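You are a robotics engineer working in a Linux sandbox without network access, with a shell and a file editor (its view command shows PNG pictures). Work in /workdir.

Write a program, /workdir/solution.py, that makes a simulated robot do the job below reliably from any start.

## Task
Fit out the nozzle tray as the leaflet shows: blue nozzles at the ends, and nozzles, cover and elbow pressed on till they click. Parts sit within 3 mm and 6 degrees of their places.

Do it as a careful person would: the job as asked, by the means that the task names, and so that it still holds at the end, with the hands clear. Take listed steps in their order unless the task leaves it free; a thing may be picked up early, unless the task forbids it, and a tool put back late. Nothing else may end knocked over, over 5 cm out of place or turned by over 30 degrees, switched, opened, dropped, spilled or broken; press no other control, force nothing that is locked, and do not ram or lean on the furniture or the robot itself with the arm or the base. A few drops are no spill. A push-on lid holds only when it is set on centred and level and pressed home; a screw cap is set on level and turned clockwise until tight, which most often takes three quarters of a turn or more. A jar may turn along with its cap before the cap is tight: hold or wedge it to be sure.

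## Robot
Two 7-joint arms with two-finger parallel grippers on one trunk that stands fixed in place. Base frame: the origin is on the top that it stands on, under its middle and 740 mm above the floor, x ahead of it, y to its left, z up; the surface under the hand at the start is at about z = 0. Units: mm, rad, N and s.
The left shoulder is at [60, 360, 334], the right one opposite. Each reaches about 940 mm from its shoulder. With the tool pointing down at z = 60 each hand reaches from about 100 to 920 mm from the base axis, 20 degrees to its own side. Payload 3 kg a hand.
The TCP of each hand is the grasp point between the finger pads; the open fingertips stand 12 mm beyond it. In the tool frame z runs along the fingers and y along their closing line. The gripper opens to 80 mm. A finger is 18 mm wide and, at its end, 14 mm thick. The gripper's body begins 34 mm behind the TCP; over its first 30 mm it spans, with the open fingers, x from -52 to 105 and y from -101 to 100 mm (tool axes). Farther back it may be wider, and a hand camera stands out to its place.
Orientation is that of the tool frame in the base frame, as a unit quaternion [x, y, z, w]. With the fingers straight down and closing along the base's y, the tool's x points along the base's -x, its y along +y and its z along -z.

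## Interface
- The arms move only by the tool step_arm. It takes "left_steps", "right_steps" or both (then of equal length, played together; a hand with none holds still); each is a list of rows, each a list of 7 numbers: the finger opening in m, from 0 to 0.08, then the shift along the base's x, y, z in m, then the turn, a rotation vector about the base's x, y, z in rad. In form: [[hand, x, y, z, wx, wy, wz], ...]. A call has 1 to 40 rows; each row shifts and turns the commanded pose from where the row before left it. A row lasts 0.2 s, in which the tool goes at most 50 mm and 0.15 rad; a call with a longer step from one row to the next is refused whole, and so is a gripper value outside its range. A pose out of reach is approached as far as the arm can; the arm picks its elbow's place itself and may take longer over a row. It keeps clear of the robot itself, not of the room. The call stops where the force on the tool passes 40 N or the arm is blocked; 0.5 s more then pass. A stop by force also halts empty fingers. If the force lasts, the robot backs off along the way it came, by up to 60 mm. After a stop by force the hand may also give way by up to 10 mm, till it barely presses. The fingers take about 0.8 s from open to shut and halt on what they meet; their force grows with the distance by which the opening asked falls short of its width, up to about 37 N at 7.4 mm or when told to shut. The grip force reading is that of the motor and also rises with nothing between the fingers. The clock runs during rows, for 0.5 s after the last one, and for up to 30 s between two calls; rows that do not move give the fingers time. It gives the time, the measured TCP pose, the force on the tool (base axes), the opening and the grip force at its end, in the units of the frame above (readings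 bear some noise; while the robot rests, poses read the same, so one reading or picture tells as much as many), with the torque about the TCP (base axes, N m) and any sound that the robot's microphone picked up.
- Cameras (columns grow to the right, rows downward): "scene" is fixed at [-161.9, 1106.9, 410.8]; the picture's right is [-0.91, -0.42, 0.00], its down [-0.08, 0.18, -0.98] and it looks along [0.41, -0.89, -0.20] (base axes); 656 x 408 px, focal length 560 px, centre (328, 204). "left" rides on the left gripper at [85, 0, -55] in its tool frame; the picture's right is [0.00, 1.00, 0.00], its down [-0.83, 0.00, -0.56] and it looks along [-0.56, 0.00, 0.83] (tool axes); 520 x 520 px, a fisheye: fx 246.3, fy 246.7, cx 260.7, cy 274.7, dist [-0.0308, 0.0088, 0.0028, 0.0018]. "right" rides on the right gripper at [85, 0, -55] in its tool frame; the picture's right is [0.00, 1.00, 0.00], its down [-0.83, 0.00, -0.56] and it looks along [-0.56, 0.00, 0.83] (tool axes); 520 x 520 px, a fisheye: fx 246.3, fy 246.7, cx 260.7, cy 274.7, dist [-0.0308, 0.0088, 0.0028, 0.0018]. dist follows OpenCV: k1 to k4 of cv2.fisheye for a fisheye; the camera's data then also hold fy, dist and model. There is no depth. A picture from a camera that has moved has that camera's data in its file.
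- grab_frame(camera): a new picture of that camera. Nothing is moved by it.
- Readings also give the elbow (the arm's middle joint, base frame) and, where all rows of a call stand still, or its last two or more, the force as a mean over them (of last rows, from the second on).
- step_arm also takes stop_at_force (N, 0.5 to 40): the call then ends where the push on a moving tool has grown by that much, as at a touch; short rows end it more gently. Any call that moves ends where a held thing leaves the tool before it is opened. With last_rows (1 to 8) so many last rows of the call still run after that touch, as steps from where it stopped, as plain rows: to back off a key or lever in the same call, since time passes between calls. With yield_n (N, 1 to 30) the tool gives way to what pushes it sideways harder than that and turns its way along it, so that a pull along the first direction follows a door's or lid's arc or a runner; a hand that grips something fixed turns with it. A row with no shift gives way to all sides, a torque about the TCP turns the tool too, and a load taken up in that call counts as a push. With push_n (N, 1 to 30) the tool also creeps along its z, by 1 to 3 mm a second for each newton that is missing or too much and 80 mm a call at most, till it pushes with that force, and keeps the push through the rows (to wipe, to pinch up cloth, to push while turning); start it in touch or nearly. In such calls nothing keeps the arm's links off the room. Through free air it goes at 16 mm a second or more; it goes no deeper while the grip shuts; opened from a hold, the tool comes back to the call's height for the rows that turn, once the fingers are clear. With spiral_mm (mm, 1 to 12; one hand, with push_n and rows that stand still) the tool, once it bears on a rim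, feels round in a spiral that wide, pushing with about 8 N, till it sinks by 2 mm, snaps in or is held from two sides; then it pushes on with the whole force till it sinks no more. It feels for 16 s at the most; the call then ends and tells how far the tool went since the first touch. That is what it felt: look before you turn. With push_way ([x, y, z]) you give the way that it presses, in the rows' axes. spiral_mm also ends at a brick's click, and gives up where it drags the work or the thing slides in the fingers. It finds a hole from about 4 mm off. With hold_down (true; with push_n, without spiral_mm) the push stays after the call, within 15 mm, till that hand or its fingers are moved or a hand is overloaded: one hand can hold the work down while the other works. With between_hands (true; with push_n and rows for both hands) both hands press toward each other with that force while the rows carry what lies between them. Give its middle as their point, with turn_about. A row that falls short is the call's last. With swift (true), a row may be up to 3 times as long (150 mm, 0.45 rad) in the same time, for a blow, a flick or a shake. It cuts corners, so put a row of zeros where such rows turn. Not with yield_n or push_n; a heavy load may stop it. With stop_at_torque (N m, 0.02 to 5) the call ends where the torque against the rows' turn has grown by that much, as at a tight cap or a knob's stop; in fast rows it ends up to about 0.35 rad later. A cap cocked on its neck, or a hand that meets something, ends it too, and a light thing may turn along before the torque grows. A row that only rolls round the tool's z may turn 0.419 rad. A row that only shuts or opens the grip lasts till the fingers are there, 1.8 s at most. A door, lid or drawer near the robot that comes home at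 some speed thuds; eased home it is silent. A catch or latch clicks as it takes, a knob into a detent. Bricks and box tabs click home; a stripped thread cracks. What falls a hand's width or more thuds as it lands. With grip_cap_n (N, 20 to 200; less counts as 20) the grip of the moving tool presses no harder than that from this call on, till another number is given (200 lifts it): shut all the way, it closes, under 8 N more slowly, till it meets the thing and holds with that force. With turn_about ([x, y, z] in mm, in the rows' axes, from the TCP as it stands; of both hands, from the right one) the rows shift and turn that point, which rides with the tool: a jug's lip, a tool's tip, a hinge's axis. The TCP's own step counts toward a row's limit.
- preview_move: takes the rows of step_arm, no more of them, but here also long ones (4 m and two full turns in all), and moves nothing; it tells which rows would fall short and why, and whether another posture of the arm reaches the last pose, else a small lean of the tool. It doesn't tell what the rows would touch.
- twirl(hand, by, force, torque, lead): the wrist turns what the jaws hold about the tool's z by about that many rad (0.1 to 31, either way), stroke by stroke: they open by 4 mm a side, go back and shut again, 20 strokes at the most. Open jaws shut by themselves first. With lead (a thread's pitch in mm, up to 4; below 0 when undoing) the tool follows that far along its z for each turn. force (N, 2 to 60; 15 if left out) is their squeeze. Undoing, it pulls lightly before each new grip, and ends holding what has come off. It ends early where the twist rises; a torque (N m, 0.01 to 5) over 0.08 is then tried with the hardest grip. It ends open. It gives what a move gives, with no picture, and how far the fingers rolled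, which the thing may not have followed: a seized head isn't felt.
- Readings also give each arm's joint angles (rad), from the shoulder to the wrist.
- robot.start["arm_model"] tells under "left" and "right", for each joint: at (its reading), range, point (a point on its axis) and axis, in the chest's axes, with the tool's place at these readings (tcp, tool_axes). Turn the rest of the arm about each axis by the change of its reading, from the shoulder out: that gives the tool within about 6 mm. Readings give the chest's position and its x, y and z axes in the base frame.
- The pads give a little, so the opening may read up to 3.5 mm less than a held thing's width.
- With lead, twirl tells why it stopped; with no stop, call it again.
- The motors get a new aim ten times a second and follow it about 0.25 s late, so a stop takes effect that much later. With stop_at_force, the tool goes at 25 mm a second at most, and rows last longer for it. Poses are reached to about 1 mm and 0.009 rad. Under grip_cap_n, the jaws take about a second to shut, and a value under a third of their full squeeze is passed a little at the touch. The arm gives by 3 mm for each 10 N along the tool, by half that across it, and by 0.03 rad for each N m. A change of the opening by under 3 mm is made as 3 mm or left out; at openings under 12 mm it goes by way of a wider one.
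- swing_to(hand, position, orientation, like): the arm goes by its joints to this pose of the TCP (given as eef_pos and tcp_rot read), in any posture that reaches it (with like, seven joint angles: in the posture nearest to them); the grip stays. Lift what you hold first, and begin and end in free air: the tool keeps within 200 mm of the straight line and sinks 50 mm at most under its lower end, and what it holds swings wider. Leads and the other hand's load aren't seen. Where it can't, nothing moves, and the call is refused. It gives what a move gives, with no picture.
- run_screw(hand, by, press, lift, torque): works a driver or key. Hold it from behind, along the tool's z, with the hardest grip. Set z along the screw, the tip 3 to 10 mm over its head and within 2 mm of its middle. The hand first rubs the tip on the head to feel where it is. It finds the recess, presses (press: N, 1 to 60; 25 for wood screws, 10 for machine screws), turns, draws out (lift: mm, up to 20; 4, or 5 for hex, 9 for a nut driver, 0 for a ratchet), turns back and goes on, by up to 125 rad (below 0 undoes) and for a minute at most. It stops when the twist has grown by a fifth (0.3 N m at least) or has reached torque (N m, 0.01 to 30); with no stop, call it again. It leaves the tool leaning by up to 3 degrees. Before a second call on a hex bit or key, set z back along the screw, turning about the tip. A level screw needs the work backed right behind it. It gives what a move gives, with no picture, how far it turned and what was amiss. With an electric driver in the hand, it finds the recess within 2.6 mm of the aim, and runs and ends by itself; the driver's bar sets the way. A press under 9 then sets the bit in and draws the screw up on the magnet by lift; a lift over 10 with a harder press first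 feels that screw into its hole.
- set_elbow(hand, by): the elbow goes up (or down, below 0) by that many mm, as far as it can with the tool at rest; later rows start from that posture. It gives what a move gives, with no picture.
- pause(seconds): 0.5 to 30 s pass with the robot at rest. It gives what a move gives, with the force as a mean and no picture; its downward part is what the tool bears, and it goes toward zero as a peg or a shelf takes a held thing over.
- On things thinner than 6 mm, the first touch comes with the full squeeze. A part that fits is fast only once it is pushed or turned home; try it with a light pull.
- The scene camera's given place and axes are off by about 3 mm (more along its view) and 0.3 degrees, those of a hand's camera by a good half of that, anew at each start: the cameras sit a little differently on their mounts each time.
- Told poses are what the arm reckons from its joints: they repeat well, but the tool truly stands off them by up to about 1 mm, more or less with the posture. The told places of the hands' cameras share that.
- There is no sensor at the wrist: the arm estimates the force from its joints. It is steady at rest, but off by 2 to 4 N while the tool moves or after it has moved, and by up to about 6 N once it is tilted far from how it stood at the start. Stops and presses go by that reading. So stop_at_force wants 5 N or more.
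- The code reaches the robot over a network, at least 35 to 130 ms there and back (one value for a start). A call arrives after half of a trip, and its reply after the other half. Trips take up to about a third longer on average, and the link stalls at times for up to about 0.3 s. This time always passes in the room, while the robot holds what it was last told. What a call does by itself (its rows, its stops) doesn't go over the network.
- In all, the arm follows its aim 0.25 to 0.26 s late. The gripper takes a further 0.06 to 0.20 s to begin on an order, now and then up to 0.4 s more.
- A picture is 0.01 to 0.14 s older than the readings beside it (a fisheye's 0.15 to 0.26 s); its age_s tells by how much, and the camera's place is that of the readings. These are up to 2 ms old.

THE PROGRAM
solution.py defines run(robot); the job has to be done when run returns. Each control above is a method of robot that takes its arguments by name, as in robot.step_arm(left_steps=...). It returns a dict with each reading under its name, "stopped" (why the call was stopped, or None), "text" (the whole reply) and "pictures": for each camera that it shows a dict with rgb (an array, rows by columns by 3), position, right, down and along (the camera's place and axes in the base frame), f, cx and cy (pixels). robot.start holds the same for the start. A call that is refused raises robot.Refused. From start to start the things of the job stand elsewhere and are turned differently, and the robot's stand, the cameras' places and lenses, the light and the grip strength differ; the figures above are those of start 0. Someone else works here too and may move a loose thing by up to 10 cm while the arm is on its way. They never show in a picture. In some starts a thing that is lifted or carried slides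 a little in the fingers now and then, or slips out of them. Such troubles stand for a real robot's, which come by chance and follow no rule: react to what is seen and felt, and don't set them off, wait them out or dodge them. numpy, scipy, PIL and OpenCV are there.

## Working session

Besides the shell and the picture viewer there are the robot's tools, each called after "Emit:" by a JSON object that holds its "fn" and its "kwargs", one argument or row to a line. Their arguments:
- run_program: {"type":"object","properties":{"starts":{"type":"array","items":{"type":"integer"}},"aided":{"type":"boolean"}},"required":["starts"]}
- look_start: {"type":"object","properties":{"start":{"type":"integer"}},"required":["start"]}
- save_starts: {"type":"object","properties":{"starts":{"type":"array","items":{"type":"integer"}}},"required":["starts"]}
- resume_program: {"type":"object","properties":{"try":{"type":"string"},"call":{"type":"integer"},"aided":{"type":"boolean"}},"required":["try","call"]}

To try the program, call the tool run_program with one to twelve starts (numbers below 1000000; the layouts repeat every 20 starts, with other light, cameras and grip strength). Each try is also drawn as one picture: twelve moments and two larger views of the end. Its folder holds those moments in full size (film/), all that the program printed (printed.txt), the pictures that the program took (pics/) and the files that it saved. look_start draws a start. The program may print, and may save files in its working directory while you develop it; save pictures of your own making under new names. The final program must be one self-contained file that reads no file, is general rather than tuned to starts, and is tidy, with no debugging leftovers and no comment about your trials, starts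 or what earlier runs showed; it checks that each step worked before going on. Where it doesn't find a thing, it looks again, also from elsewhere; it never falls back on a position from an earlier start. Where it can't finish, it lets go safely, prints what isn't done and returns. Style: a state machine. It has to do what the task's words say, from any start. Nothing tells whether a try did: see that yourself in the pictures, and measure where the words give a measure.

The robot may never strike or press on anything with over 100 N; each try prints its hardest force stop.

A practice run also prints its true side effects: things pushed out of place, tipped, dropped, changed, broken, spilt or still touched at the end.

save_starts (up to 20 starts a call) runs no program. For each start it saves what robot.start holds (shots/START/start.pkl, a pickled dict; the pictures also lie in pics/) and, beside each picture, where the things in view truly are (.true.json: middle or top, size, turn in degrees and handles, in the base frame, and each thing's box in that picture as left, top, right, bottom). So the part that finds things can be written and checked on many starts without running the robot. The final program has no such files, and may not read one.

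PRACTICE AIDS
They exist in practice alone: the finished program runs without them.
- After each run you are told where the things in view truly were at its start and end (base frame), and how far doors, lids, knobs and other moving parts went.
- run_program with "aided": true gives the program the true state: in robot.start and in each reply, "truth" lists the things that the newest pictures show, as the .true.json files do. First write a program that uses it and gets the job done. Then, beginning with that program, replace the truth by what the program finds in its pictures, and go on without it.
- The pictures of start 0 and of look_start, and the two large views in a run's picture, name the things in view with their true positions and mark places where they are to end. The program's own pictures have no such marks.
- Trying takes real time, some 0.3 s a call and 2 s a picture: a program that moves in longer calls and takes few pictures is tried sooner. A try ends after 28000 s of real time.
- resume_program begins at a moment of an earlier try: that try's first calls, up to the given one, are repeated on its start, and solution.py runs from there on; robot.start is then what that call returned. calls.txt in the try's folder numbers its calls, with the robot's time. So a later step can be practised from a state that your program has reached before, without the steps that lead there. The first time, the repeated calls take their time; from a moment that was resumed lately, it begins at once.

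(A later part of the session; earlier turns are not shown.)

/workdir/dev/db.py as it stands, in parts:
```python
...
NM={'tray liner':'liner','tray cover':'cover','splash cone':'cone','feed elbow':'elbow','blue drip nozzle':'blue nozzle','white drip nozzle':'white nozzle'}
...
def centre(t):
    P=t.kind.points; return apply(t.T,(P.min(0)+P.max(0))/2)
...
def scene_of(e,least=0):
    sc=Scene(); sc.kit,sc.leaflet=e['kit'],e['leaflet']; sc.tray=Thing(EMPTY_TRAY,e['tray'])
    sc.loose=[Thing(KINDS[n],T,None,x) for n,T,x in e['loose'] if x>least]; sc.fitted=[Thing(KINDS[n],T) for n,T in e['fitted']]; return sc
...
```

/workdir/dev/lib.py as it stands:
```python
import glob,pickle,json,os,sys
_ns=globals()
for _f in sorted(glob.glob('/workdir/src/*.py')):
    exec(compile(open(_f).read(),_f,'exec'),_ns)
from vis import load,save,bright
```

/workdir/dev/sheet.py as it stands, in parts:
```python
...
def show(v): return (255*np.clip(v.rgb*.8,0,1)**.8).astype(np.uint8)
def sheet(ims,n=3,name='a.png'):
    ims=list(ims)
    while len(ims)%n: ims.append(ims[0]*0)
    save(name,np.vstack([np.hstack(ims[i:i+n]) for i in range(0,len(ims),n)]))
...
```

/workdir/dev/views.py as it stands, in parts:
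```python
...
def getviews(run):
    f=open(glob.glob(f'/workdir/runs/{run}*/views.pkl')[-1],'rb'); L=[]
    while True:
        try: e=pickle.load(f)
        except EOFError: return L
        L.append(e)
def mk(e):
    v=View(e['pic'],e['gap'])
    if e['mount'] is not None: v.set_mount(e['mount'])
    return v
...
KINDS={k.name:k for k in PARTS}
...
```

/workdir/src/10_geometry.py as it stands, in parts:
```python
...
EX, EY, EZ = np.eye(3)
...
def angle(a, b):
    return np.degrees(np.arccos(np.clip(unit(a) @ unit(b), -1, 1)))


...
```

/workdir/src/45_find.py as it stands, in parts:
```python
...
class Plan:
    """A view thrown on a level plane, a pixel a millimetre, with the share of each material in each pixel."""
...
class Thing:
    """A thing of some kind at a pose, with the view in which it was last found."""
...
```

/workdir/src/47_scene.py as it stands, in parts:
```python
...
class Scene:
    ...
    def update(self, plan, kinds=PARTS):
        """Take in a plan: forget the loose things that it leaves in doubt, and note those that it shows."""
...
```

```bash
cd /workdir/dev; python - <<'EOF'
from db import *
ims=[]
for r,i in (('054_start32',18),('054_start32',19),('054_start32',23),('054_start35',133),('054_start35',134),('054_start39',62)):
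    e=getviews(r)[i]; im=show(mk(e)); cv2.putText(im,f"{r[4:]} {i} {e['label']}",(5,15),0,.5,(255,255,0),1); ims.append(im[:400])
    print(r,i,[(t['name'],t['centre'],t['tilt']) for t in e['truth'] if ('nozzle' in t['name'] or 'cone' in t['name']) and abs(t['centre'][0]-250)<35 and 'tray' not in t['name']])
sheet(ims,3)
EOF
```

```text
054_start32 18 [('white drip nozzle', [251.0, -31.0, 47.0], 1), ('white drip nozzle', [281.0, 48.0, 27.0], 0)]
054_start32 19 [('white drip nozzle', [251.0, -31.0, 47.0], 1), ('white drip nozzle', [281.0, 48.0, 27.0], 0)]
054_start32 23 [('white drip nozzle', [251.0, -31.0, 47.0], 1), ('white drip nozzle', [281.0, 48.0, 27.0], 0), ('white drip nozzle', [281.0, -48.0, 105.0], 1)]
054_start35 133 [('splash cone', [236.0, -128.0, 48.0], 90), ('white drip nozzle', [250.0, -147.0, 37.0], 0), ('white drip nozzle', [250.0, -75.0, 37.0], 0), ('blue drip nozzle', [250.0, 13.0, 37.0], 0), ('white drip nozzle', [250.0, -31.0, 37.0], 0), ('white drip nozzle', [250.0, -191.0, 37.0], 0), ('blue drip nozzle', [250.0, -235.0, 37.0], 1)]
054_start35 134 [('splash cone', [236.0, -128.0, 48.0], 90), ('white drip nozzle', [250.0, -147.0, 37.0], 0), ('white drip nozzle', [250.0, -75.0, 37.0], 0), ('blue drip nozzle', [250.0, 13.0, 37.0], 0), ('white drip nozzle', [250.0, -31.0, 37.0], 0), ('white drip nozzle', [250.0, -191.0, 37.0], 0), ('blue drip nozzle', [250.0, -235.0, 37.0], 1)]
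054_start39 62 [('white drip nozzle', [248.0, -231.0, 42.0], 88), ('white drip nozzle', [250.0, -74.0, 37.0], 1), ('white drip nozzle', [250.0, -30.0, 37.0], 0)]
```

View /workdir/v/a.png

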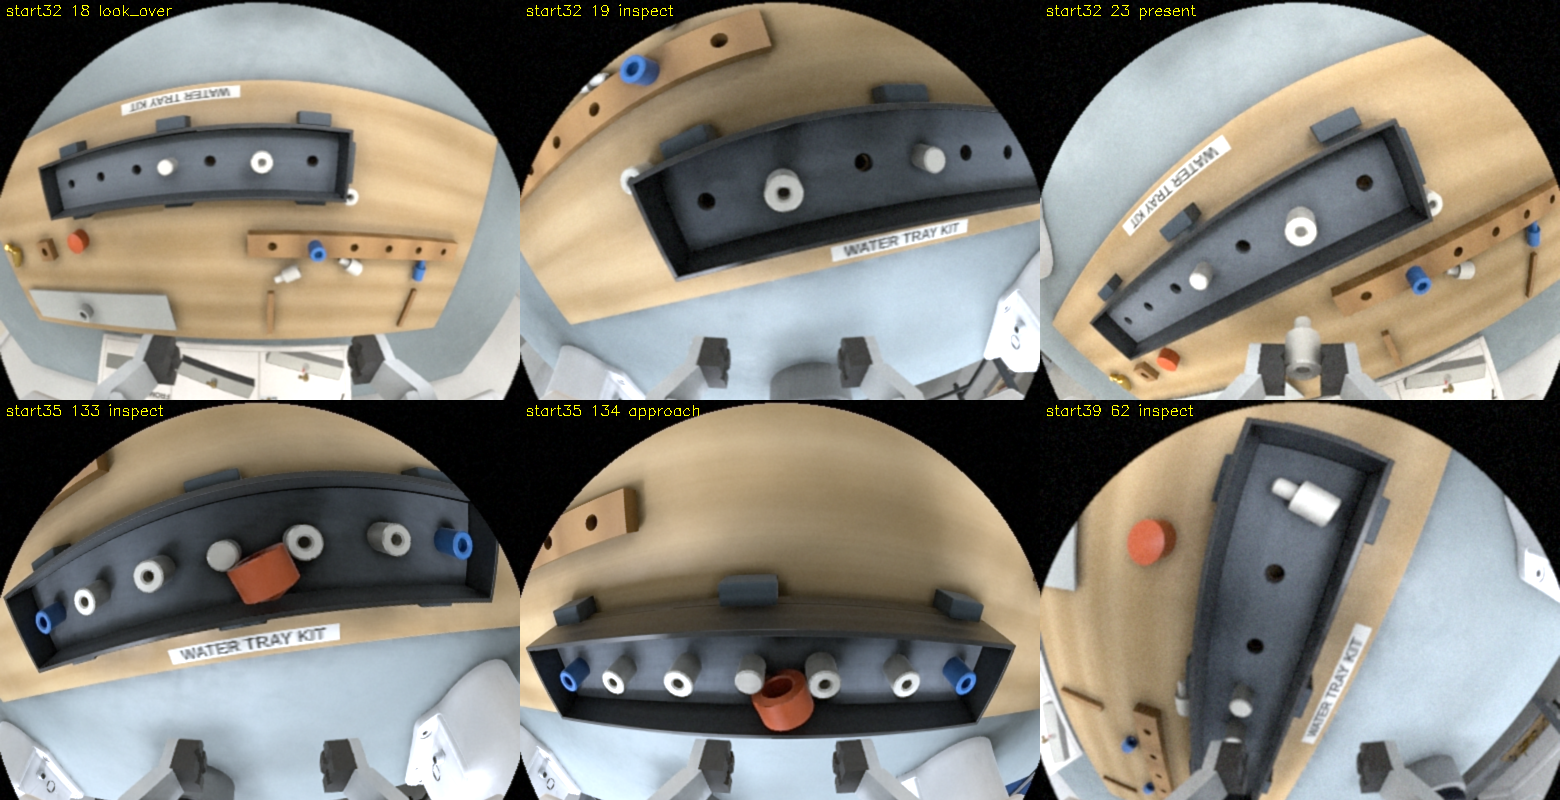

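```bash
cd /workdir/dev; cat > tsmall1.py <<'EOF'
from db import *
import lib
_fe=lib.fit_edges; _d=distinct
for a in sys.argv[1:]:
    r,i=a.split(':'); e=getviews(r)[int(i)]; k=KINDS[e['part'][0]]; sc=scene_of(e); sc.loose=[x for x in sc.loose if x.kind is not k]; sc.fallen={k}; v=mk(e); p=Plan(v)
    ts=[t for t in e['truth'] if NM.get(t['name'])==k.name]; t=min(ts,key=lambda t:np.linalg.norm(t['centre']-e['part'][1][:3,3])) if e['label']=='inspect' else min(ts,key=lambda t:abs(t['centre'][0]-250)); print(a,t['centre'],t['yaw'],t['tilt'])
    def fe(shape,T,*aa,**kk):
        f=_fe(shape,T,*aa,**kk); d=centre(Thing(k,f.T))-t['centre']
        if np.linalg.norm(d)<30: print(f"   fit {d.round(1)} tilt {angle(f.T[:3,2],EZ):.0f} sup {f.support:.2f}")
        return f
    lib.fit_edges=fe
    def d(m,most):
        r=_d(m,most)
        if r and np.linalg.norm(centre(Thing(k,r[0][1]))-t['centre'])<30: print('  matches',len(m),[(round(o,2),(centre(Thing(k,T))-t['centre']).round().tolist(),round(angle(T[:3,2],EZ))) for o,T in r])
        return r
    lib.distinct=d
    sc.update(p,[k]); print('  ->',[(centre(x).round(),round(x.score,2)) for x in sc.loose if x.kind is k])
EOF
python tsmall1.py 054_start32:18 054_start32:19; cd ..; grep -v "   hold\|== route\|joints" runs/054_start34/trace.txt | grep -B9 "!! Trouble \(the fingers closed\|it does not sit\|it is not under\)" | sed 's/  */ /g; s/\[ /[/g' | cut -c1-150 | grep -v "^ view\|^== choose"
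```

```text
054_start32:18 [251.0, -31.0, 47.0] -42.0 1
  matches 25 [(0.85, [1.0, 2.0, -10.0], 0)]
   fit [ 0.8  1.8 -9.4] tilt 1 sup 0.74
  -> [(array([364.,  69.,  20.]), 0.85), (array([252., -29.,  38.]), 0.8), (array([380.,  -2.,  20.]), 0.72), (array([283.,  54.,  29.]), 0.67)]
054_start32:19 [251.0, -31.0, 47.0] -42.0 1
  matches 25 [(0.58, [-5.0, 3.0, -10.0], 0)]
   fit [-4.7  2.1 -9.7] tilt 2 sup 0.33
  matches 216 [(0.59, [-3.0, 3.0, 4.0], 156), (0.58, [-3.0, 3.0, 4.0], 156), (0.58, [-5.0, 3.0, 2.0], 180), (0.58, [-5.0, 3.0, 2.0], 180), (0.58, [-5.0, 3.0, 2.0], 180), (0.51, [-6.0, 4.0, 2.0], 30)]
   fit [-4.2  3.1  5.5] tilt 158 sup 0.43
   fit [-3.7  1.7  5.6] tilt 161 sup 0.55
   fit [-3.1  2.7  3.8] tilt 176 sup 0.27
   fit [-3.1  2.6  3.8] tilt 176 sup 0.28
   fit [-3.3  3.4  3.3] tilt 175 sup 0.42
   fit [-6.4  3.5  2.3] tilt 24 sup 0.79
  -> [(array([245., -28.,  49.]), 0.59), (array([279.,  58.,  27.]), 0.5)]
 part [387.4 240.6 19.9] up=False sc=0.78 grip right cost 3.6 w8.0 o15 at [380.4 226.7 25.8] yaw 63 lean 0 room 3.0 cpu 4.8
== inspect [white nozzle] t=144.2 call=69
 fit inspect drip sup 0.79 at [386.1 238.2 16.7] d [0.3 0.8 -3.1] ERR [1.5 1.8 -3.1] tilt 87.2/90 yaw 152.5/153.0
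 part [387.4 240.5 19.7] up=False sc=0.70 grip right cost 3.6 w8.0 o15 at [380.2 226.7 25.7] yaw 63 lean 0 room 3.0 cpu 2.9
== approach [white nozzle] t=152.8 call=71
 fit approach drip sup 0.01 at [384.4 237.1 19.7] d [0. 0.2 0. ] ERR [17.8 -50.2 -0.3] tilt 90.1/90 yaw 152.2/-52.0
 !! Trouble it is not under the hand
--
 fit inspect drip sup 0.70 at [269.6 -87.7 46.6] d [-1.4 -0.6 1.4] ERR [1.6 1.2 0.6] tilt 2.7/0 yaw 30.4/-37.0
 part [269.1 -87.8 49.2] up=True sc=0.70 grip left cost 5.2 w16.0 o28 at [269. -87.8 65.7] yaw -90 lean 0 room 1.8 cpu 2.1
== approach [white nozzle] t=760.6 call=347
 fit approach drip sup 0.89 at [268.6 -88.2 45.6] d [0.4 0.1 -0. ] ERR [0.6 0.8 -0.4] tilt 0.5/0 yaw 30.0/-37.0
== pick [white nozzle] t=772.2 call=350
 feel left {'stop_at_force': 8} at [268.9 -87.9 65.8] goal [268.4 -87.8 65.6] F [1.8, 2.1, 0.3] gap 28.0 
 grip left at [271.2 -87.8 66.7] goal [268.4 -87.8 65.6] F [6.5, 2.8, 2.3] gap 18.1 
 !! Trouble the fingers closed to 18.1 mm, not on 16 mm
--
 part [268.3 -88.5 49.5] up=True sc=0.74 grip left cost 7.4 w16.0 o28 at [268.4 -88.6 65.9] yaw -90 lean 0 room 1.1 cpu 2.5
== make_room [white nozzle] t=787.9 call=357
 part [268.3 -88.5 49.5] up=True sc=0.74 grip left cost 7.4 w16.0 o28 at [268.4 -88.6 65.9] yaw -90 lean 0 room 1.1 cpu 0.0
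== approach [white nozzle] t=787.9 call=357
 fit approach drip sup 0.89 at [268.4 -87.6 46. ] d [0.3 0. 0. ] ERR [0.4 1.5 -0. ] tilt 1.4/0 yaw 14.9/-35.0
== pick [white nozzle] t=792.0 call=359
 feel left {'stop_at_force': 8} at [268.6 -87.5 66.1] goal [268.5 -87.4 66. ] F [0.8, 2.3, 0.9] gap 28.2 
 grip left at [271. -87.2 67.2] goal [268.5 -87.4 66. ] F [5.1, 2.6, 1.0] gap 18.1 
 !! Trouble the fingers closed to 18.1 mm, not on 16 mm
--
 push right at [250.7 -89.4 62. ] goal [250.3 -89.9 60.5] F [-2.9, -1.0, 5.7] gap 0.0 
 push right at [250.7 -88.9 62. ] goal [250.3 -89.9 58.5] F [-3.6, -1.6, 14.5] gap 0.0 
 push right at [250.4 -90. 62.1] goal [250.3 -89.9 61.6] F [-0.9, -0.4, 3.1] gap 0.0 
== check_tray [white nozzle] t=861.9 call=397
 fit lifted_end nozzle tray sup 0.68 at [251.2 -9. 0. ] d [-0.3 0.9 -1.5] ERR [1.1 1. 0. ] tilt 0.1/0 yaw -89.9/-90.0
== check [white nozzle] t=862.9 call=399
 fit check drip sup 0.35 at [251.1 -92.3 33.7] d [-0.1 -0.4 -0.3] ERR [6.1 -3.3 -5.3] tilt 0.2/90 yaw -89.8/-93.0
 !! Trouble it does not sit in its seat
```

```bash
cd /workdir; grep -v "   hold\|== route\|joints" runs/054_start34/trace.txt | awk '/t=792.0/{f=1} f{print} /t=862.9/{exit}' | sed 's/  */ /g; s/\[ /[/g' | cut -c1-150 | grep -v "^ push\|^== choose" | tail -n +6
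```

```text
 grip left at [271.2 -87.2 67. ] goal [268.5 -87.4 66. ] F [-0.9, 1.8, -0.1] gap 23.0 
 part [268.4 -87.5 49.5] up=True sc=0.74 grip left cost 7.2 w16.0 o28 at [268.4 -87.6 66. ] yaw -90 lean 0 room 1.1 cpu 0.7
== inspect [white nozzle] t=805.6 call=364
 view 67 left inspect tool [268.5 -147.3 105.1] aimerr [0.1 0.2 0.1]
 fit inspect drip sup 0.89 at [269.9 -88. 45.7] d [1.5 -0.4 -0.3] ERR [0.9 -0. -0.3] tilt 0.7/0 yaw 15.0/-35.0
 part [270. -88. 49.2] up=True sc=0.74 grip right cost 3.3 w16.0 o28 at [270. -88. 65.6] yaw 90 lean 0 room 2.7 cpu 2.0
== approach [white nozzle] t=807.9 call=366
 view 68 right approach tool [270.6 -87.5 108.7] aimerr [0.4 0.3 0.6]
 fit approach drip sup 0.80 at [270.7 -87.2 45.7] d [0. -0.3 0.1] ERR [1.7 0.8 -0.3] tilt 0.1/0 yaw 15.0/-35.0
== pick [white nozzle] t=819.7 call=369
 feel right {'stop_at_force': 8} at [271.3 -87.5 66.5] goal [270.9 -87.3 65.7] F [-1.0, 0.1, 1.0] gap 27.5 
 grip right at [272.1 -87.3 66.8] goal [270.9 -87.3 65.7] F [1.3, -0.1, 0.7] gap 17.9 
 view 69 right draw_up tool [272.2 -87.5 75.7] aimerr [0.1 -0.1 0.6]
 fit lifted_end nozzle tray sup 0.54 at [250.8 -10.4 6.3] d [0.8 -0.2 0.2] ERR [0.7 1.6 0.3] tilt 1.7/2 yaw -90.0/-90.0
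 feel right {'stop_at_force': 8} at [273. -87.6 71.4] goal [272.1 -87.3 66.8] F [0.0, 1.2, 1.1] gap 17.9 the force on the tool changed by as much as w
== release [white nozzle] t=833.7 call=375
 grip right at [273. -87.6 71.4] goal [272.1 -87.4 71.4] F [-0.2, 1.1, 0.3] gap 23.0 
== press [white nozzle] t=836.5 call=377
 feel right {'stop_at_force': 8} at [250.1 -89.5 76.9] goal [250.2 -89.9 61. ] F [0.2, 1.6, -0.4] gap 0.0 the force on the tool changed by as much as 
== check_tray [white nozzle] t=861.9 call=397
 view 70 right check_tray tool [250.1 -90.2 100.5] aimerr [-0.1 -0.3 0.3]
 fit lifted_end nozzle tray sup 0.68 at [251.2 -9. 0. ] d [-0.3 0.9 -1.5] ERR [1.1 1. 0. ] tilt 0.1/0 yaw -89.9/-90.0
== check [white nozzle] t=862.9 call=399
```

```bash
cd /workdir; ls src dev; wc -l src/*.py; cat src/60_job.py
```

```text
dev:
base.py
build.sh
cls.py
col.py
collect.py
db.py
dims.py
dims2.py
e0.py
e1.py
inject.py
inject_plates.py
inject_small.py
kin.py
lib.py
lint.py
maps.py
only_ce.py
only_survey.py
resume.sh
sheet.py
show.py
snap.py
stat.py
sub.py
t1.py
t10.py
t11.py
t12.py
t13.py
t2.py
t20.py
t21.py
t3.py
t4.py
t5.py
t6.py
t7.py
t8.py
t9.py
tcal.py
tcal2.py
telbow.py
tfall.py
tfall1.py
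tfind.py
thand.py
thome.py
tik.py
tik2.py
tkit.py
tlike.py
top.py
tplan.py
tplate.py
tr.sh
trace.py
tsmall1.py
tsmoke.py
ttray.py
views.py
vis.py
wrist.py
z1.py
z2.py
zoom.py

src:
10_geometry.py
20_models.py
25_kit.py
30_camera.py
40_fit.py
45_find.py
47_scene.py
50_arm.py
55_plan.py
60_job.py
  242 src/10_geometry.py
   44 src/20_models.py
  111 src/25_kit.py
   51 src/30_camera.py
  143 src/40_fit.py
  213 src/45_find.py
  138 src/47_scene.py
  242 src/50_arm.py
  178 src/55_plan.py
  555 src/60_job.py
 1917 total

# ---------------------------------------------------------------- the job

HOVER = 42
CRAMPED = 1.5
SEATED = 4.0
WRING = 7.5
MOST_TROUBLES, MOST_PASSES = 24, 260
# The way of a plate's lowest corner: along and across the tray, under its rim, and the plate's pitch and roll.
WAYS_IN = {TRAY_LINER: ((-2.5, -3.4, -4, 1.5, 25), (-2.5, -3.4, 5, 1.5, 25), (1.6, -3.4, 5, 1.5, 25), (1.6, -3.4, 14, 1.5, 25),
                        (0, -3.4, 26, 0, 25), (0, -1.4, 26, 0, 13), (0, 0, 25, 0, 0)),
           TRAY_COVER: ((-2.5, -2.5, -4, 1.2, 6), (-2.5, -2.5, 4.5, 1.2, 6), (1.2, 1, 4.5, 1.2, 6), (1.2, 1, 4.5, 0, 0))}
ASIDE = ((0, 0), (0, 0), (1.5, 0), (-1.5, 0), (0, 1.5), (0, -1.5), (1.7, 1.7), (-1.7, -1.7), (1.7, -1.7), (-1.7, 1.7))
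ELBOW_OUT = [-0.6, 0.8, 1.2, 2.6, 0.1, -0.1]
LOOKOUTS = [(320, 0), (320, 250), (320, -250), (320, 480), (320, -480), (460, 130), (460, -130), (460, 400),
            (460, -400), (140, 0), (160, 220), (160, -220), (160, 560), (160, -560), (360, 680), (360, -680)]


class Job:
    """A state machine: each state is a method that does its work, checks it, and returns the next state."""

    def __init__(self, robot):
        readings = dict(robot.start)
        self.robot, self.scene = robot, Scene()
        self.left, self.right = self.arms = [Arm(robot, side, readings) for side in ("left", "right")]
        self.planner = Planner(self.scene, self.arms)
        self.steps = list(STEPS)
        self.begin_step()

    def begin_step(self):
        self.troubles = self.fumbles = self.misses = self.setbacks = self.passes = self.high_end = 0
        self.part = self.grip = self.holder = self.hold = self.held_gap = None
        self.fitter = self.seat = self.seat_turn = None
        self.lookouts = list(LOOKOUTS)
        for arm in self.arms:
            arm.unreached, arm.clicks = [], 0

    def run(self):
        state = self.survey
        while state and self.troubles < MOST_TROUBLES and self.passes < MOST_PASSES:
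            self.passes += 1
            try:
                state = state()
            except (Trouble, self.robot.Refused) as trouble:
                print(f"{self.step.kind.name}: {trouble}")
                self.troubles += 1
                state = self.recover
        self.finish()

    # ---- helpers

    @property
    def step(self):
        return self.steps[0]

    @property
    def clicked(self):
        return self.left.clicks + self.right.clicks > 0

    @property
    def offset(self):
        """Where the held part is from its seat."""
        return (inverse(self.seat) @ self.holder.measured @ self.hold)[:3, 3]

    def travel(self, arm, goal, opening=None, alone=True):
        """Take an arm to a pose, turning well in front of the leaflet; if alone, the other arm goes home first."""
        if alone:
            self.send_home(self.planner.other(arm))
            if arm.askew and arm is not self.holder:
                self.straighten(arm)
        limit = np.inf
        if self.scene.leaflet is not None:
            foot = min(apply(self.scene.leaflet, (x, 0, 0))[0] for x in (-LEAFLET_WIDTH / 2, LEAFLET_WIDTH / 2))
            limit = foot - (115 if arm is self.holder and self.part.kind.plate else 55)
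        arm.travel(goal, opening, limit)

    def straighten(self, arm):
        """Take an arm up into the open, and there back into the plain posture."""
        high = at_height(upright(arm.aim), 270)
        self.travel(arm, shift(min(0, 380 - high[0, 3])) @ high, alone=False)
        with suppress(self.robot.Refused):
            arm.swing(arm.aim)

    def send_home(self, arm):
        if arm.askew and not arm.at_home:
            self.straighten(arm)
        if not arm.at_home:
            self.travel(arm, arm.home, alone=False)
        if arm.askew:
            arm.swing(arm.home)

    def holding(self):
        return self.holder is not None and abs(self.holder.gap - self.held_gap) < 0.45 * self.held_gap

    def check_hold(self):
        if not self.holding():
            raise Trouble("it has slipped out of the fingers")

    def close_on(self, arm, width, T):
        """Shut the fingers on the part, which is at pose T, and make this arm its holder."""
        gap = arm.grip(0)
        if not (0.45 * width if self.grip.makeshift else width - 3.5) < gap < width + 2:
            raise Trouble(f"the fingers closed to {gap:.1f} mm, not on {width:.0f} mm")
        self.holder, self.held_gap, self.hold, self.setbacks = arm, gap, inverse(arm.measured) @ T, 0
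        self.hold[1, 3] -= apply(self.hold, (0, 0, inverse(self.hold)[2, 3]))[1]

    def let_go(self):
        arm, self.holder = self.holder, None
        arm.grip(arm.gap + RELEASE + 0.7)
        return arm

    def count_as_fitted(self, arm):
        self.fitter, self.part.T = arm, self.seat @ self.seat_turn
        self.scene.fitted.append(self.part)

    def sight(self, view, without=None):
        """A view with all that can hide a thing's edges in it."""
        held = [(self.part.kind.shape, view.tool @ self.hold)] if self.holder and without is not self.part else []
        return view, self.scene.blockers(without) + own_hand(view) + held

    def find_in_hand(self, view):
        """Measure the hold anew, for a part may have slid or turned between the pads."""
        kind, sights = self.part.kind, [self.sight(view, self.part)]
        pads, fits = view.tool @ shift(z=TIP / 2), []
        for slid in (False, True):
            starts = [view.tool @ self.hold]
            if slid:
                starts = search_edges(kind.shape, fits[0].T, sights, (2, 0, 7, 0, 18, 0), (1, 1, 1, 1, 3, 1), pads)
            if len(kind.turns) < 3:
                steps = (1,) * 5 + (0.3 if kind.plate else 2,)
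                starts = [U for T in starts for U in search_edges(kind.shape, T, sights, (0,) * 5 + (15,), steps, T)]
            sigma = (1.5, 0.4, 1.5, 0.7, 3, 4) if slid or kind.plate else (0.15, 0.4, 0.3, 0.5, 0.3, 4)
            fits.append(fit_best(kind.shape, starts, sights, sigma, pads, (5, 3, 2, 1.5)))
        fit = fits[fits[1].support > fits[0].support + 0.15]
        if fit.support < 0.35:
            raise Trouble("it is not made out in the hand")
        self.hold = inverse(view.tool) @ fit.T

    def find_seat(self, views):
        """Measure the seat anew, for the tray has some play. The first view is the one from higher up."""
        step, base = self.step, self.scene.base(self.step)
        sights = [self.sight(view, base) for view in views]
        starts = search_edges(base.kind.shape, self.scene.place(base.kind), sights[:1], (4, 4, 0, 0, 0, 0), (1,) * 6)
        fit = fit_best(base.kind.shape, starts, sights, (2, 2, 0.7, 0.15, 0.15, 0.5))
        if fit.support < 0.3:
            raise Trouble(f"the {base.kind.name} is not made out")
        base.T = T = fit.T
        if step.kind.shape is NOZZLE:
            # The stem ends in the tray's own hole, over which the liner has play again.
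            sights = [self.sight(view, self.scene.tray) for view in views]
            tray = fit_edges(TRAY, raised(T, -LINER_TOP), sights, (0.8, 0.8, 0.4, 0.1, 0.1, 0.3), reaches=(2, 1.5, 1.5))
            T = blend(T, at_height(tray.T, T[2, 3]), 0.6)
        self.seat = T @ step.seat

    def lifted_end(self, view):
        """0 if the view shows the tray on the board, 1 or -1 for its higher end if it is lifted, None if unclear."""
        top = next((t for t in self.scene.fitted if t.kind is TRAY_COVER), self.scene.tray)
        shape, home, rim = top.kind.shape, self.scene.place(top.kind), raised(self.scene.kit, RIM)
        sights = [self.sight(view, top)]
        starts = search_edges(shape, raised(home, 3), sights, (6, 3, 6, 0, 1.8, 0), (1.5, 1.5, 1.5, 1, 0.6, 1), rim)
        fit = fit_best(shape, starts, sights, (3, 2, 3, 0.5, 1, 1), rim)
        P = apply(fit.T @ inverse(home) @ rim, np.outer(range(-150, 151, 10), EX))
        lifted = np.any(in_sight(view.tool, P) & (P[:, 2] > RIM + 2.5))
        return int(lifted * np.sign(P[-1, 2] - P[0, 2])) if fit.support > 0.35 else None

    def draw_up(self):
        """Lift what is held, and tell whether it came free. A part that takes the tray along is put back."""
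        arm, start = self.holder, self.holder.measured
        if self.scene.in_tray(start @ self.hold, 32) and not self.part.kind.plate:
            for rise in (8, 17):
                arm.move(raised(start, rise), step=3)
                if self.holding() and self.lifted_end(arm.look()) != 0:
                    arm.feel(start, step=1.5)
                    return False
        arm.move(raised(start, 30), step=10)
        return True

    def seat_tool(self):
        """The holder's pose when the part is in its seat."""
        return self.seat @ self.seat_turn @ inverse(self.hold)

    def checkpoint(self):
        """The pose from which the arm that has fitted a part looks back at it."""
        return at_height(upright(self.fitter.aim), max(100, self.seat[2, 3] + 60))

    def look_over(self, p):
        """Look down on a point with the arm that does it best; None if neither can."""
        heights = (290, 230) if self.step.kind.plate else (190, 260)
        choices = [(self.planner.viewing(arm, p, 0, heights), arm) for arm in self.arms]
        choice, arm = min(choices, key=lambda item: item[0].cost + 0.001 * np.linalg.norm(item[1].shoulder[:2] - p[:2]))
        if choice.pose is not None:
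            self.travel(arm, choice.pose, 80)
            return Plan(arm.look())

    # ---- states: finding

    def survey(self):
        plans = []
        for arm, y in ((self.right, -190), (self.right, -420), (self.left, 40), (self.left, 270)):
            self.travel(arm, pointing_down((370, y, 230), 0), 80)
            plans.append(Plan(arm.look()))
        self.scene.set_up([plan.view for plan in plans])
        while self.scene.kit is None and self.lookouts:
            plans += filter(None, [self.look_over(self.lookouts.pop(0))])
            self.scene.set_up([plan.view for plan in plans])
        if self.scene.kit is None:
            print("The tray is nowhere to be seen.")
            return None
        for plan in plans:
            self.scene.update(plan)
        return self.choose

    def choose(self):
        """Decide on the part for the next step, first of all one that has fallen into the tray, and on the arm."""
        if not self.steps:
            return None
        things = [t for t in self.scene.loose if t.kind is self.step.kind]
        choices = [(self.planner.picking(self.step, t), t) for t in things]
        choices = [(grip, t) for grip, t in choices if grip.arm]
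        if not choices:
            return self.search
        self.seat, self.seat_turn = self.scene.seat(self.step), pose()
        self.grip, self.part = min(choices, key=lambda item: (
            item[1].score < SURE, not self.scene.in_tray(item[1].T), item[0].cost))
        return self.inspect

    def search(self):
        """Look from the next lookout; after the first few, with nothing taken for granted."""
        if len(self.lookouts) == len(LOOKOUTS) - 3:
            self.scene.fallen.add(self.step.kind)
            self.left.unreached, self.right.unreached = [], []
        if not self.lookouts:
            print(f"No {self.step.kind.name} is to be seen within reach.")
            return None
        plan = self.look_over(self.lookouts.pop(0))
        if plan:
            self.scene.update(plan)
        return self.choose

    def inspect(self):
        """Find the part and its neighbours anew from close by, and settle the grip."""
        arm, old = self.grip.arm, self.part
        viewpoint = self.planner.viewing(arm, old.middle, yaw_of(self.grip.tool), (105, 150, 200), old).pose
        if viewpoint is None:
            return self.approach
        self.travel(arm, viewpoint, 50)
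        view = arm.look()
        self.scene.loose.remove(old)
        self.scene.update(Plan(view))
        fresh = [t for t in self.scene.loose if t.kind is old.kind and t.view is view and t.score > SURE - 0.04
                 and np.linalg.norm(t.middle - old.middle) < 30]
        new = min(fresh, key=lambda t: np.linalg.norm(t.middle - old.middle), default=None)
        fit = fit_edges(old.kind.shape, old.T, [self.sight(view)], (2, 2, 3, 3, 3, 5))
        if fit.support > (new.score + 0.2 if new else 0.65):
            new = Thing(old.kind, fit.T, view, fit.support)
            self.scene.note(new)
        if new is None and old.score < SURE:
            self.scene.loose = [t for t in self.scene.loose if t.score >= SURE or t.view is not view]
            return self.choose
        if new is None:
            self.lookouts = [old.middle] + LOOKOUTS
            raise Trouble("it is not where it was seen")
        self.part = new
        self.grip = self.planner.picking(self.step, self.part, variety=np.clip(self.fumbles - 1, 0, 4))
        if not self.grip.arm:
            return self.choose
        return self.make_room if self.grip.room < CRAMPED else self.approach

    # ---- states: taking

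    def make_room(self):
        """Turn first to a neighbour that lies in the fingers' way, if that one is easier to take away."""
        near = [t for t in self.scene.loose
                if t is not self.part and not t.upright and np.linalg.norm(t.middle - self.part.middle) < 45]
        for thing in near:
            grip = self.planner.picking(self.step, thing)
            if grip.room > self.grip.room + 1:
                self.grip, self.part = grip._replace(makeshift=True), thing
        return self.approach

    def approach(self):
        """Hover over the part, see that it is still there, and correct the grip. It may have fallen into its seat."""
        arm, part = self.grip.arm, self.part
        self.travel(arm, raised(self.grip.tool, HOVER), self.grip.opening)
        sights = [self.sight(arm.look())]
        spans = (3 + 12 * part.kind.plate, 3, 0, 0, 0, 0)
        starts = search_edges(part.kind.shape, part.T, sights, spans, (1,) * 6, level(part.T))
        fit = fit_best(part.kind.shape, starts, sights, (1.5, 1.5, 0.6, 1, 1, 3))
        if fit.support < 0.42:
            self.scene.loose.remove(part)
            self.lookouts = [part.middle] + LOOKOUTS
            raise Trouble("it is not under the hand")
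        if not self.misses and part.kind.misfit(fit.T, self.seat) < SEATED:
            self.scene.loose.remove(part)
            self.count_as_fitted(arm)
            return self.press
        moved = fit.T @ inverse(part.T)
        tool = pose(apply(moved, self.grip.tool[:3, 3])) @ turn(EZ, heading(moved[:3, 0])) @ pose(R=self.grip.tool[:3, :3])
        self.grip, part.T = self.grip._replace(tool=tool), fit.T
        return self.pick

    def pick(self):
        arm, tool = self.grip.arm, self.grip.tool
        arm.move(raised(tool, HOVER - 8))
        short = arm.feel(tool, step=3)
        if short > 3:
            raise Trouble(f"the fingers met something {short:.0f} mm early")
        if short:
            arm.slide([raised(arm.aim, 1.5)])
        self.close_on(arm, self.grip.width, self.part.T)
        self.scene.loose.remove(self.part)
        if not self.draw_up():
            return self.release
        self.check_hold()
        return self.route

    def route(self):
        """The holder fits the part itself, passes it on, or lays it down for a better grip."""
        if self.grip.makeshift or self.setbacks >= 4:
            return self.lay_down
        ways = ((self.planner.fitting(self.step, self.holder, self.hold).cost, self.present),
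                (self.planner.taking(self.step, self.holder, self.hold, self.held_gap).cost, self.hand_over),
                (LAY_DOWN_COST + 3, self.lay_down))
        return min(ways, key=lambda way: way[0])[1]

    def hand_over(self):
        giver, kind = self.holder, self.part.kind
        taker = self.planner.other(giver)
        meeting = self.planner.meeting(giver, self.hold)
        grip = self.planner.taking(self.step, giver, self.hold, self.held_gap).pose
        self.travel(giver, upright(meeting))
        giver.move(meeting)
        self.check_hold()
        T = giver.measured @ self.hold
        ready = T @ grip @ shift(z=-100)
        taker.swing(raised(ready, 120), ELBOW_OUT + [-2.8 if abs(yaw_of(ready)) > 90 else 0.35])
        taker.go(taker.line(ready) + taker.line(T @ grip @ shift(z=-32), 30, ready), kind.top[1] + 16)
        view = taker.look()
        sights = [(view, own_hand(view) + [(hand_shape(giver.gap), meeting)])]
        starts = search_edges(kind.shape, T, sights, (6, 2, 5, 0, 15, 0), (1.5, 1, 1.25, 1, 5, 1), meeting)
        fit = fit_best(kind.shape, starts, sights, (2, 1.5, 2, 6, 3, 1.5), meeting, (5, 3, 2, 1.5))
        self.check_hold()
        if fit.support < 0.35:
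            raise Trouble("it is not made out in the other hand")
        taker.move(fit.T @ grip @ shift(z=-20))
        if taker.feel(fit.T @ grip, step=3) > 2:
            raise Trouble("the taking hand met something early")
        self.close_on(taker, kind.top[1], fit.T)
        giver.grip(giver.gap + 12)
        giver.move(giver.aim @ shift(z=-80), step=20)
        self.send_home(giver)
        taker.move(upright(taker.aim))
        taker.raise_elbow()
        self.check_hold()
        return self.route

    def lay_down(self):
        arm = self.holder
        T = self.planner.laying(self.part, arm, self.hold).pose
        if T is None:
            raise Trouble("there is no free place for it")
        tool = T @ inverse(self.hold)
        self.travel(arm, raised(tool, 15))
        self.check_hold()
        arm.feel(raised(tool, -1))
        self.let_go()
        arm.move(raised(arm.aim, 30), step=10)
        self.scene.loose.append(Thing(self.part.kind, T, self.part.view))
        self.fumbles += 1
        return self.choose

    # ---- states: fitting

    def present(self):
        """Bring the part over its seat, measuring both on the way down."""
        arm = self.holder
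        self.seat, self.seat_turn = self.scene.seat(self.step), self.planner.fitting(self.step, arm, self.hold).pose
        above = at_height(self.seat_tool(), TRAVEL_HEIGHT + 12 * self.setbacks)
        aside = pose(-(35, 10)[self.setbacks % 2] * unit(above[:3, 0] * (1, 1, 0))) @ above
        self.travel(arm, aside if arm.reaches(aside) else above)
        views = []
        for last in (False, True):
            self.check_hold()
            views.append(arm.look())
            self.find_in_hand(views[-1])
            self.find_seat(views)
            if not last:
                goal = raised(self.seat_tool(), self.step.depth + 8)
                over = at_height(goal, arm.aim[2, 3])
                arm.go(arm.line(over) + arm.line(goal, 10, over))
        return self.slip_in if self.part.kind.plate else self.insert

    def slip_in(self):
        """Dip a far corner of a plate into the tray, slide it up to the end wall, and lower the rest after it."""
        arm, corner = self.holder, np.array([146, 27, self.part.kind.points[:, 2].min()])
        far = turn(EZ, 0 if self.seat[:3, 1] @ self.scene.kit[:3, 1] > 0 else 180)
        path, start = [], arm.aim
        for along, aside, sunk, pitch, roll in WAYS_IN[self.part.kind]:
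            tilted = pose(corner) @ turn(EY, pitch) @ turn(EX, -roll) @ pose(-corner)
            move = far @ shift(along, aside, self.step.depth - sunk) @ tilted @ far
            goal = self.seat @ move @ inverse(self.seat) @ self.seat_tool()
            path += arm.line(goal, 2, start) + [goal]
            start = goal
        arm.slide(path, stop_at_force=15)
        return self.insert

    def insert(self):
        """Lower the part toward its seat till it touches; after a miss, the next try is a little aside."""
        arm, step, tool = self.holder, self.step, self.seat_tool()
        if not step.kind.plate:
            tool = tool @ shift(*ASIDE[self.misses % len(ASIDE)])
            arm.move(raised(tool, step.depth + 4))
        short = arm.feel(raised(tool, -1), step=1.5) - 1
        self.check_hold()
        if short > step.depth + 3:
            raise Trouble(f"it has met something {short:.0f} mm above its seat")
        return self.wring if short > (3 if step.clicks else 1) and not step.kind.plate else self.push_home

    def wring(self):
        """Work in a part that is tight, or that sticks on the rim, by turning it to and fro; it may turn in the grip."""
        arm, step, home = self.holder, self.step, self.seat_tool()[2, 3]
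        if step.clicks:
            arm.push(16, home + 3.5, WRING, skid=1.4)
        else:
            arm.push(25, home - 0.3, WRING, skid=2)
        self.check_hold()
        self.find_in_hand(arm.look())
        if len(step.kind.turns) == 1:
            arm.slide(arm.line(pose(arm.aim[:3, 3], self.seat_tool()[:3, :3])))
        return self.push_home

    def push_home(self):
        """Push a part that has gone in till it clicks."""
        arm, step = self.holder, self.step
        if step.clicks and not self.clicked and self.offset[2] < step.caught + 3:
            arm.push(23, self.seat_tool()[2, 3] - 3, skid=1.4)
            if not self.clicked:
                self.find_in_hand(arm.look())
        self.check_hold()
        high, beside = self.offset[2], np.hypot(*self.offset[:2])
        if not self.clicked and (high > step.caught or beside > 4):
            self.misses += 1
            raise Trouble(f"it has landed {high:.0f} mm above its seat and {beside:.0f} mm beside it")
        return self.release

    def release(self):
        """Let go of a part that is fast in the tray."""
        seated = self.offset[2] < 2 and not self.step.clicks
        arm = self.let_go()
        self.count_as_fitted(arm)
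        arm.move(raised(arm.aim, 24), step=6)
        return self.check_tray if seated else self.press

    def press(self):
        """Press the part level, and home if it has not clicked yet, with the shut fingertips."""
        arm = self.fitter
        top = apply(self.part.T, (0, 0, self.part.kind.points[:, 2].max()))
        tool = pointing_down(top + TIP * EZ, yaw_of(arm.aim))
        arm.move(raised(tool, 14), 0)
        arm.feel(raised(tool, -3), step=1.5)
        if not self.clicked:
            arm.push(34, tool[2, 3] - 3)
        arm.push(14, tool[2, 3] - 3)
        arm.move(raised(tool, 14))
        return self.check_tray

    def check_tray(self):
        """See that the light tray still stands between its clamps; a doubt is tested from higher up."""
        arm = self.fitter
        for rise in (0, 45):
            arm.move(raised(self.checkpoint(), rise), 50)
            self.high_end = self.lifted_end(arm.look())
            if not self.high_end:
                return self.check
        return self.reseat

    def reseat(self):
        """One end of the tray hangs on its clamp: take the tray by its sides and slide it up to the other clamp."""
        arm, back = self.fitter, self.fitter.aim
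        tool, slid = self.planner.tray_grip(arm), 0
        self.travel(arm, raised(tool, 45), 80)
        if arm.feel(tool, step=3) < 3:
            arm.grip(0)
            slid = 15 - arm.feel(pose(-15 * self.high_end * self.scene.kit[:3, 0]) @ tool, force=10, step=1)
            arm.grip(80)
        self.travel(arm, back)
        return self.check_tray if slid > 2.5 else self.check

    def check(self):
        """See that the part sits in its seat."""
        arm, step, seat = self.fitter, self.step, self.part.T
        arm.move(self.checkpoint())
        sights = [self.sight(arm.look(), self.part)]
        starts = search_edges(step.kind.shape, seat, sights, (2, 2, 0, 0, 0, 0), (1,) * 6)
        fit = fit_best(step.kind.shape, starts, sights, (1.5, 1.5, 1, 1, 1, 5))
        seen = fit.support > 0.4 and step.kind.misfit(fit.T, seat) < SEATED
        if not self.clicked and (not seen or step.clicks and self.misses < 2):
            self.misses += 1
            self.scene.fitted.remove(self.part)
            self.scene.note(Thing(step.kind, fit.T, sights[0][0]))
            raise Trouble("it has not clicked" if seen else "it does not sit in its seat")
        if step.clicks and not (seen and self.clicked):
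            print(f"The {step.kind.name} was not both heard to click and seen in its seat.")
        self.part.T = level((fit.T if seen else seat) @ inverse(self.seat_turn))
        self.steps.pop(0)
        self.begin_step()
        return self.choose

    # ---- states: troubles and the end

    def recover(self):
        """Get the hands into free air, then go on with what is still held or look for the part again."""
        lost = self.holder is not None and not self.holding()
        if lost:
            self.lookouts, self.holder = [self.holder.aim[:3, 3]] + LOOKOUTS, None
        self.fumbles += not lost and self.holder is None
        self.scene.fallen.add(self.step.kind)
        for arm in self.arms:
            if arm is not self.holder and not arm.at_home:
                arm.grip(max(arm.opening, arm.gap + RELEASE))
                with suppress(Trouble):
                    arm.move(arm.aim @ shift(z=-45), step=10)
        if self.scene.kit is None:
            return self.survey
        if self.holder:
            self.setbacks += 1
            return self.route if self.draw_up() else self.release
        if self.part in self.scene.fitted:
            return self.press if self.step.clicks and not self.clicked else self.check
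        return self.search if lost else self.choose

    def finish(self):
        """Set down what is still held, take the hands clear, and tell how far the job got."""
        for action in (self.set_down, lambda: self.send_home(self.left), lambda: self.send_home(self.right)):
            try:
                action()
            except (Trouble, self.robot.Refused) as trouble:
                print(f"At the end: {trouble}")
        left = ", ".join(step.kind.name for step in self.steps)
        print(f"Not done: {left}" if left else "The tray is fitted out.")

    def set_down(self):
        """Lay down what is held; failing that, let it go where it touches ground."""
        with suppress(Trouble):
            if self.holding() and self.draw_up():
                self.part.T = self.holder.aim @ self.hold
                self.lay_down()
        if self.holding():
            self.holder.feel(at_height(self.holder.aim, TIP))
            arm = self.let_go()
            arm.move(raised(arm.aim, 30), step=10)


def run(robot):
    Job(robot).run()
```

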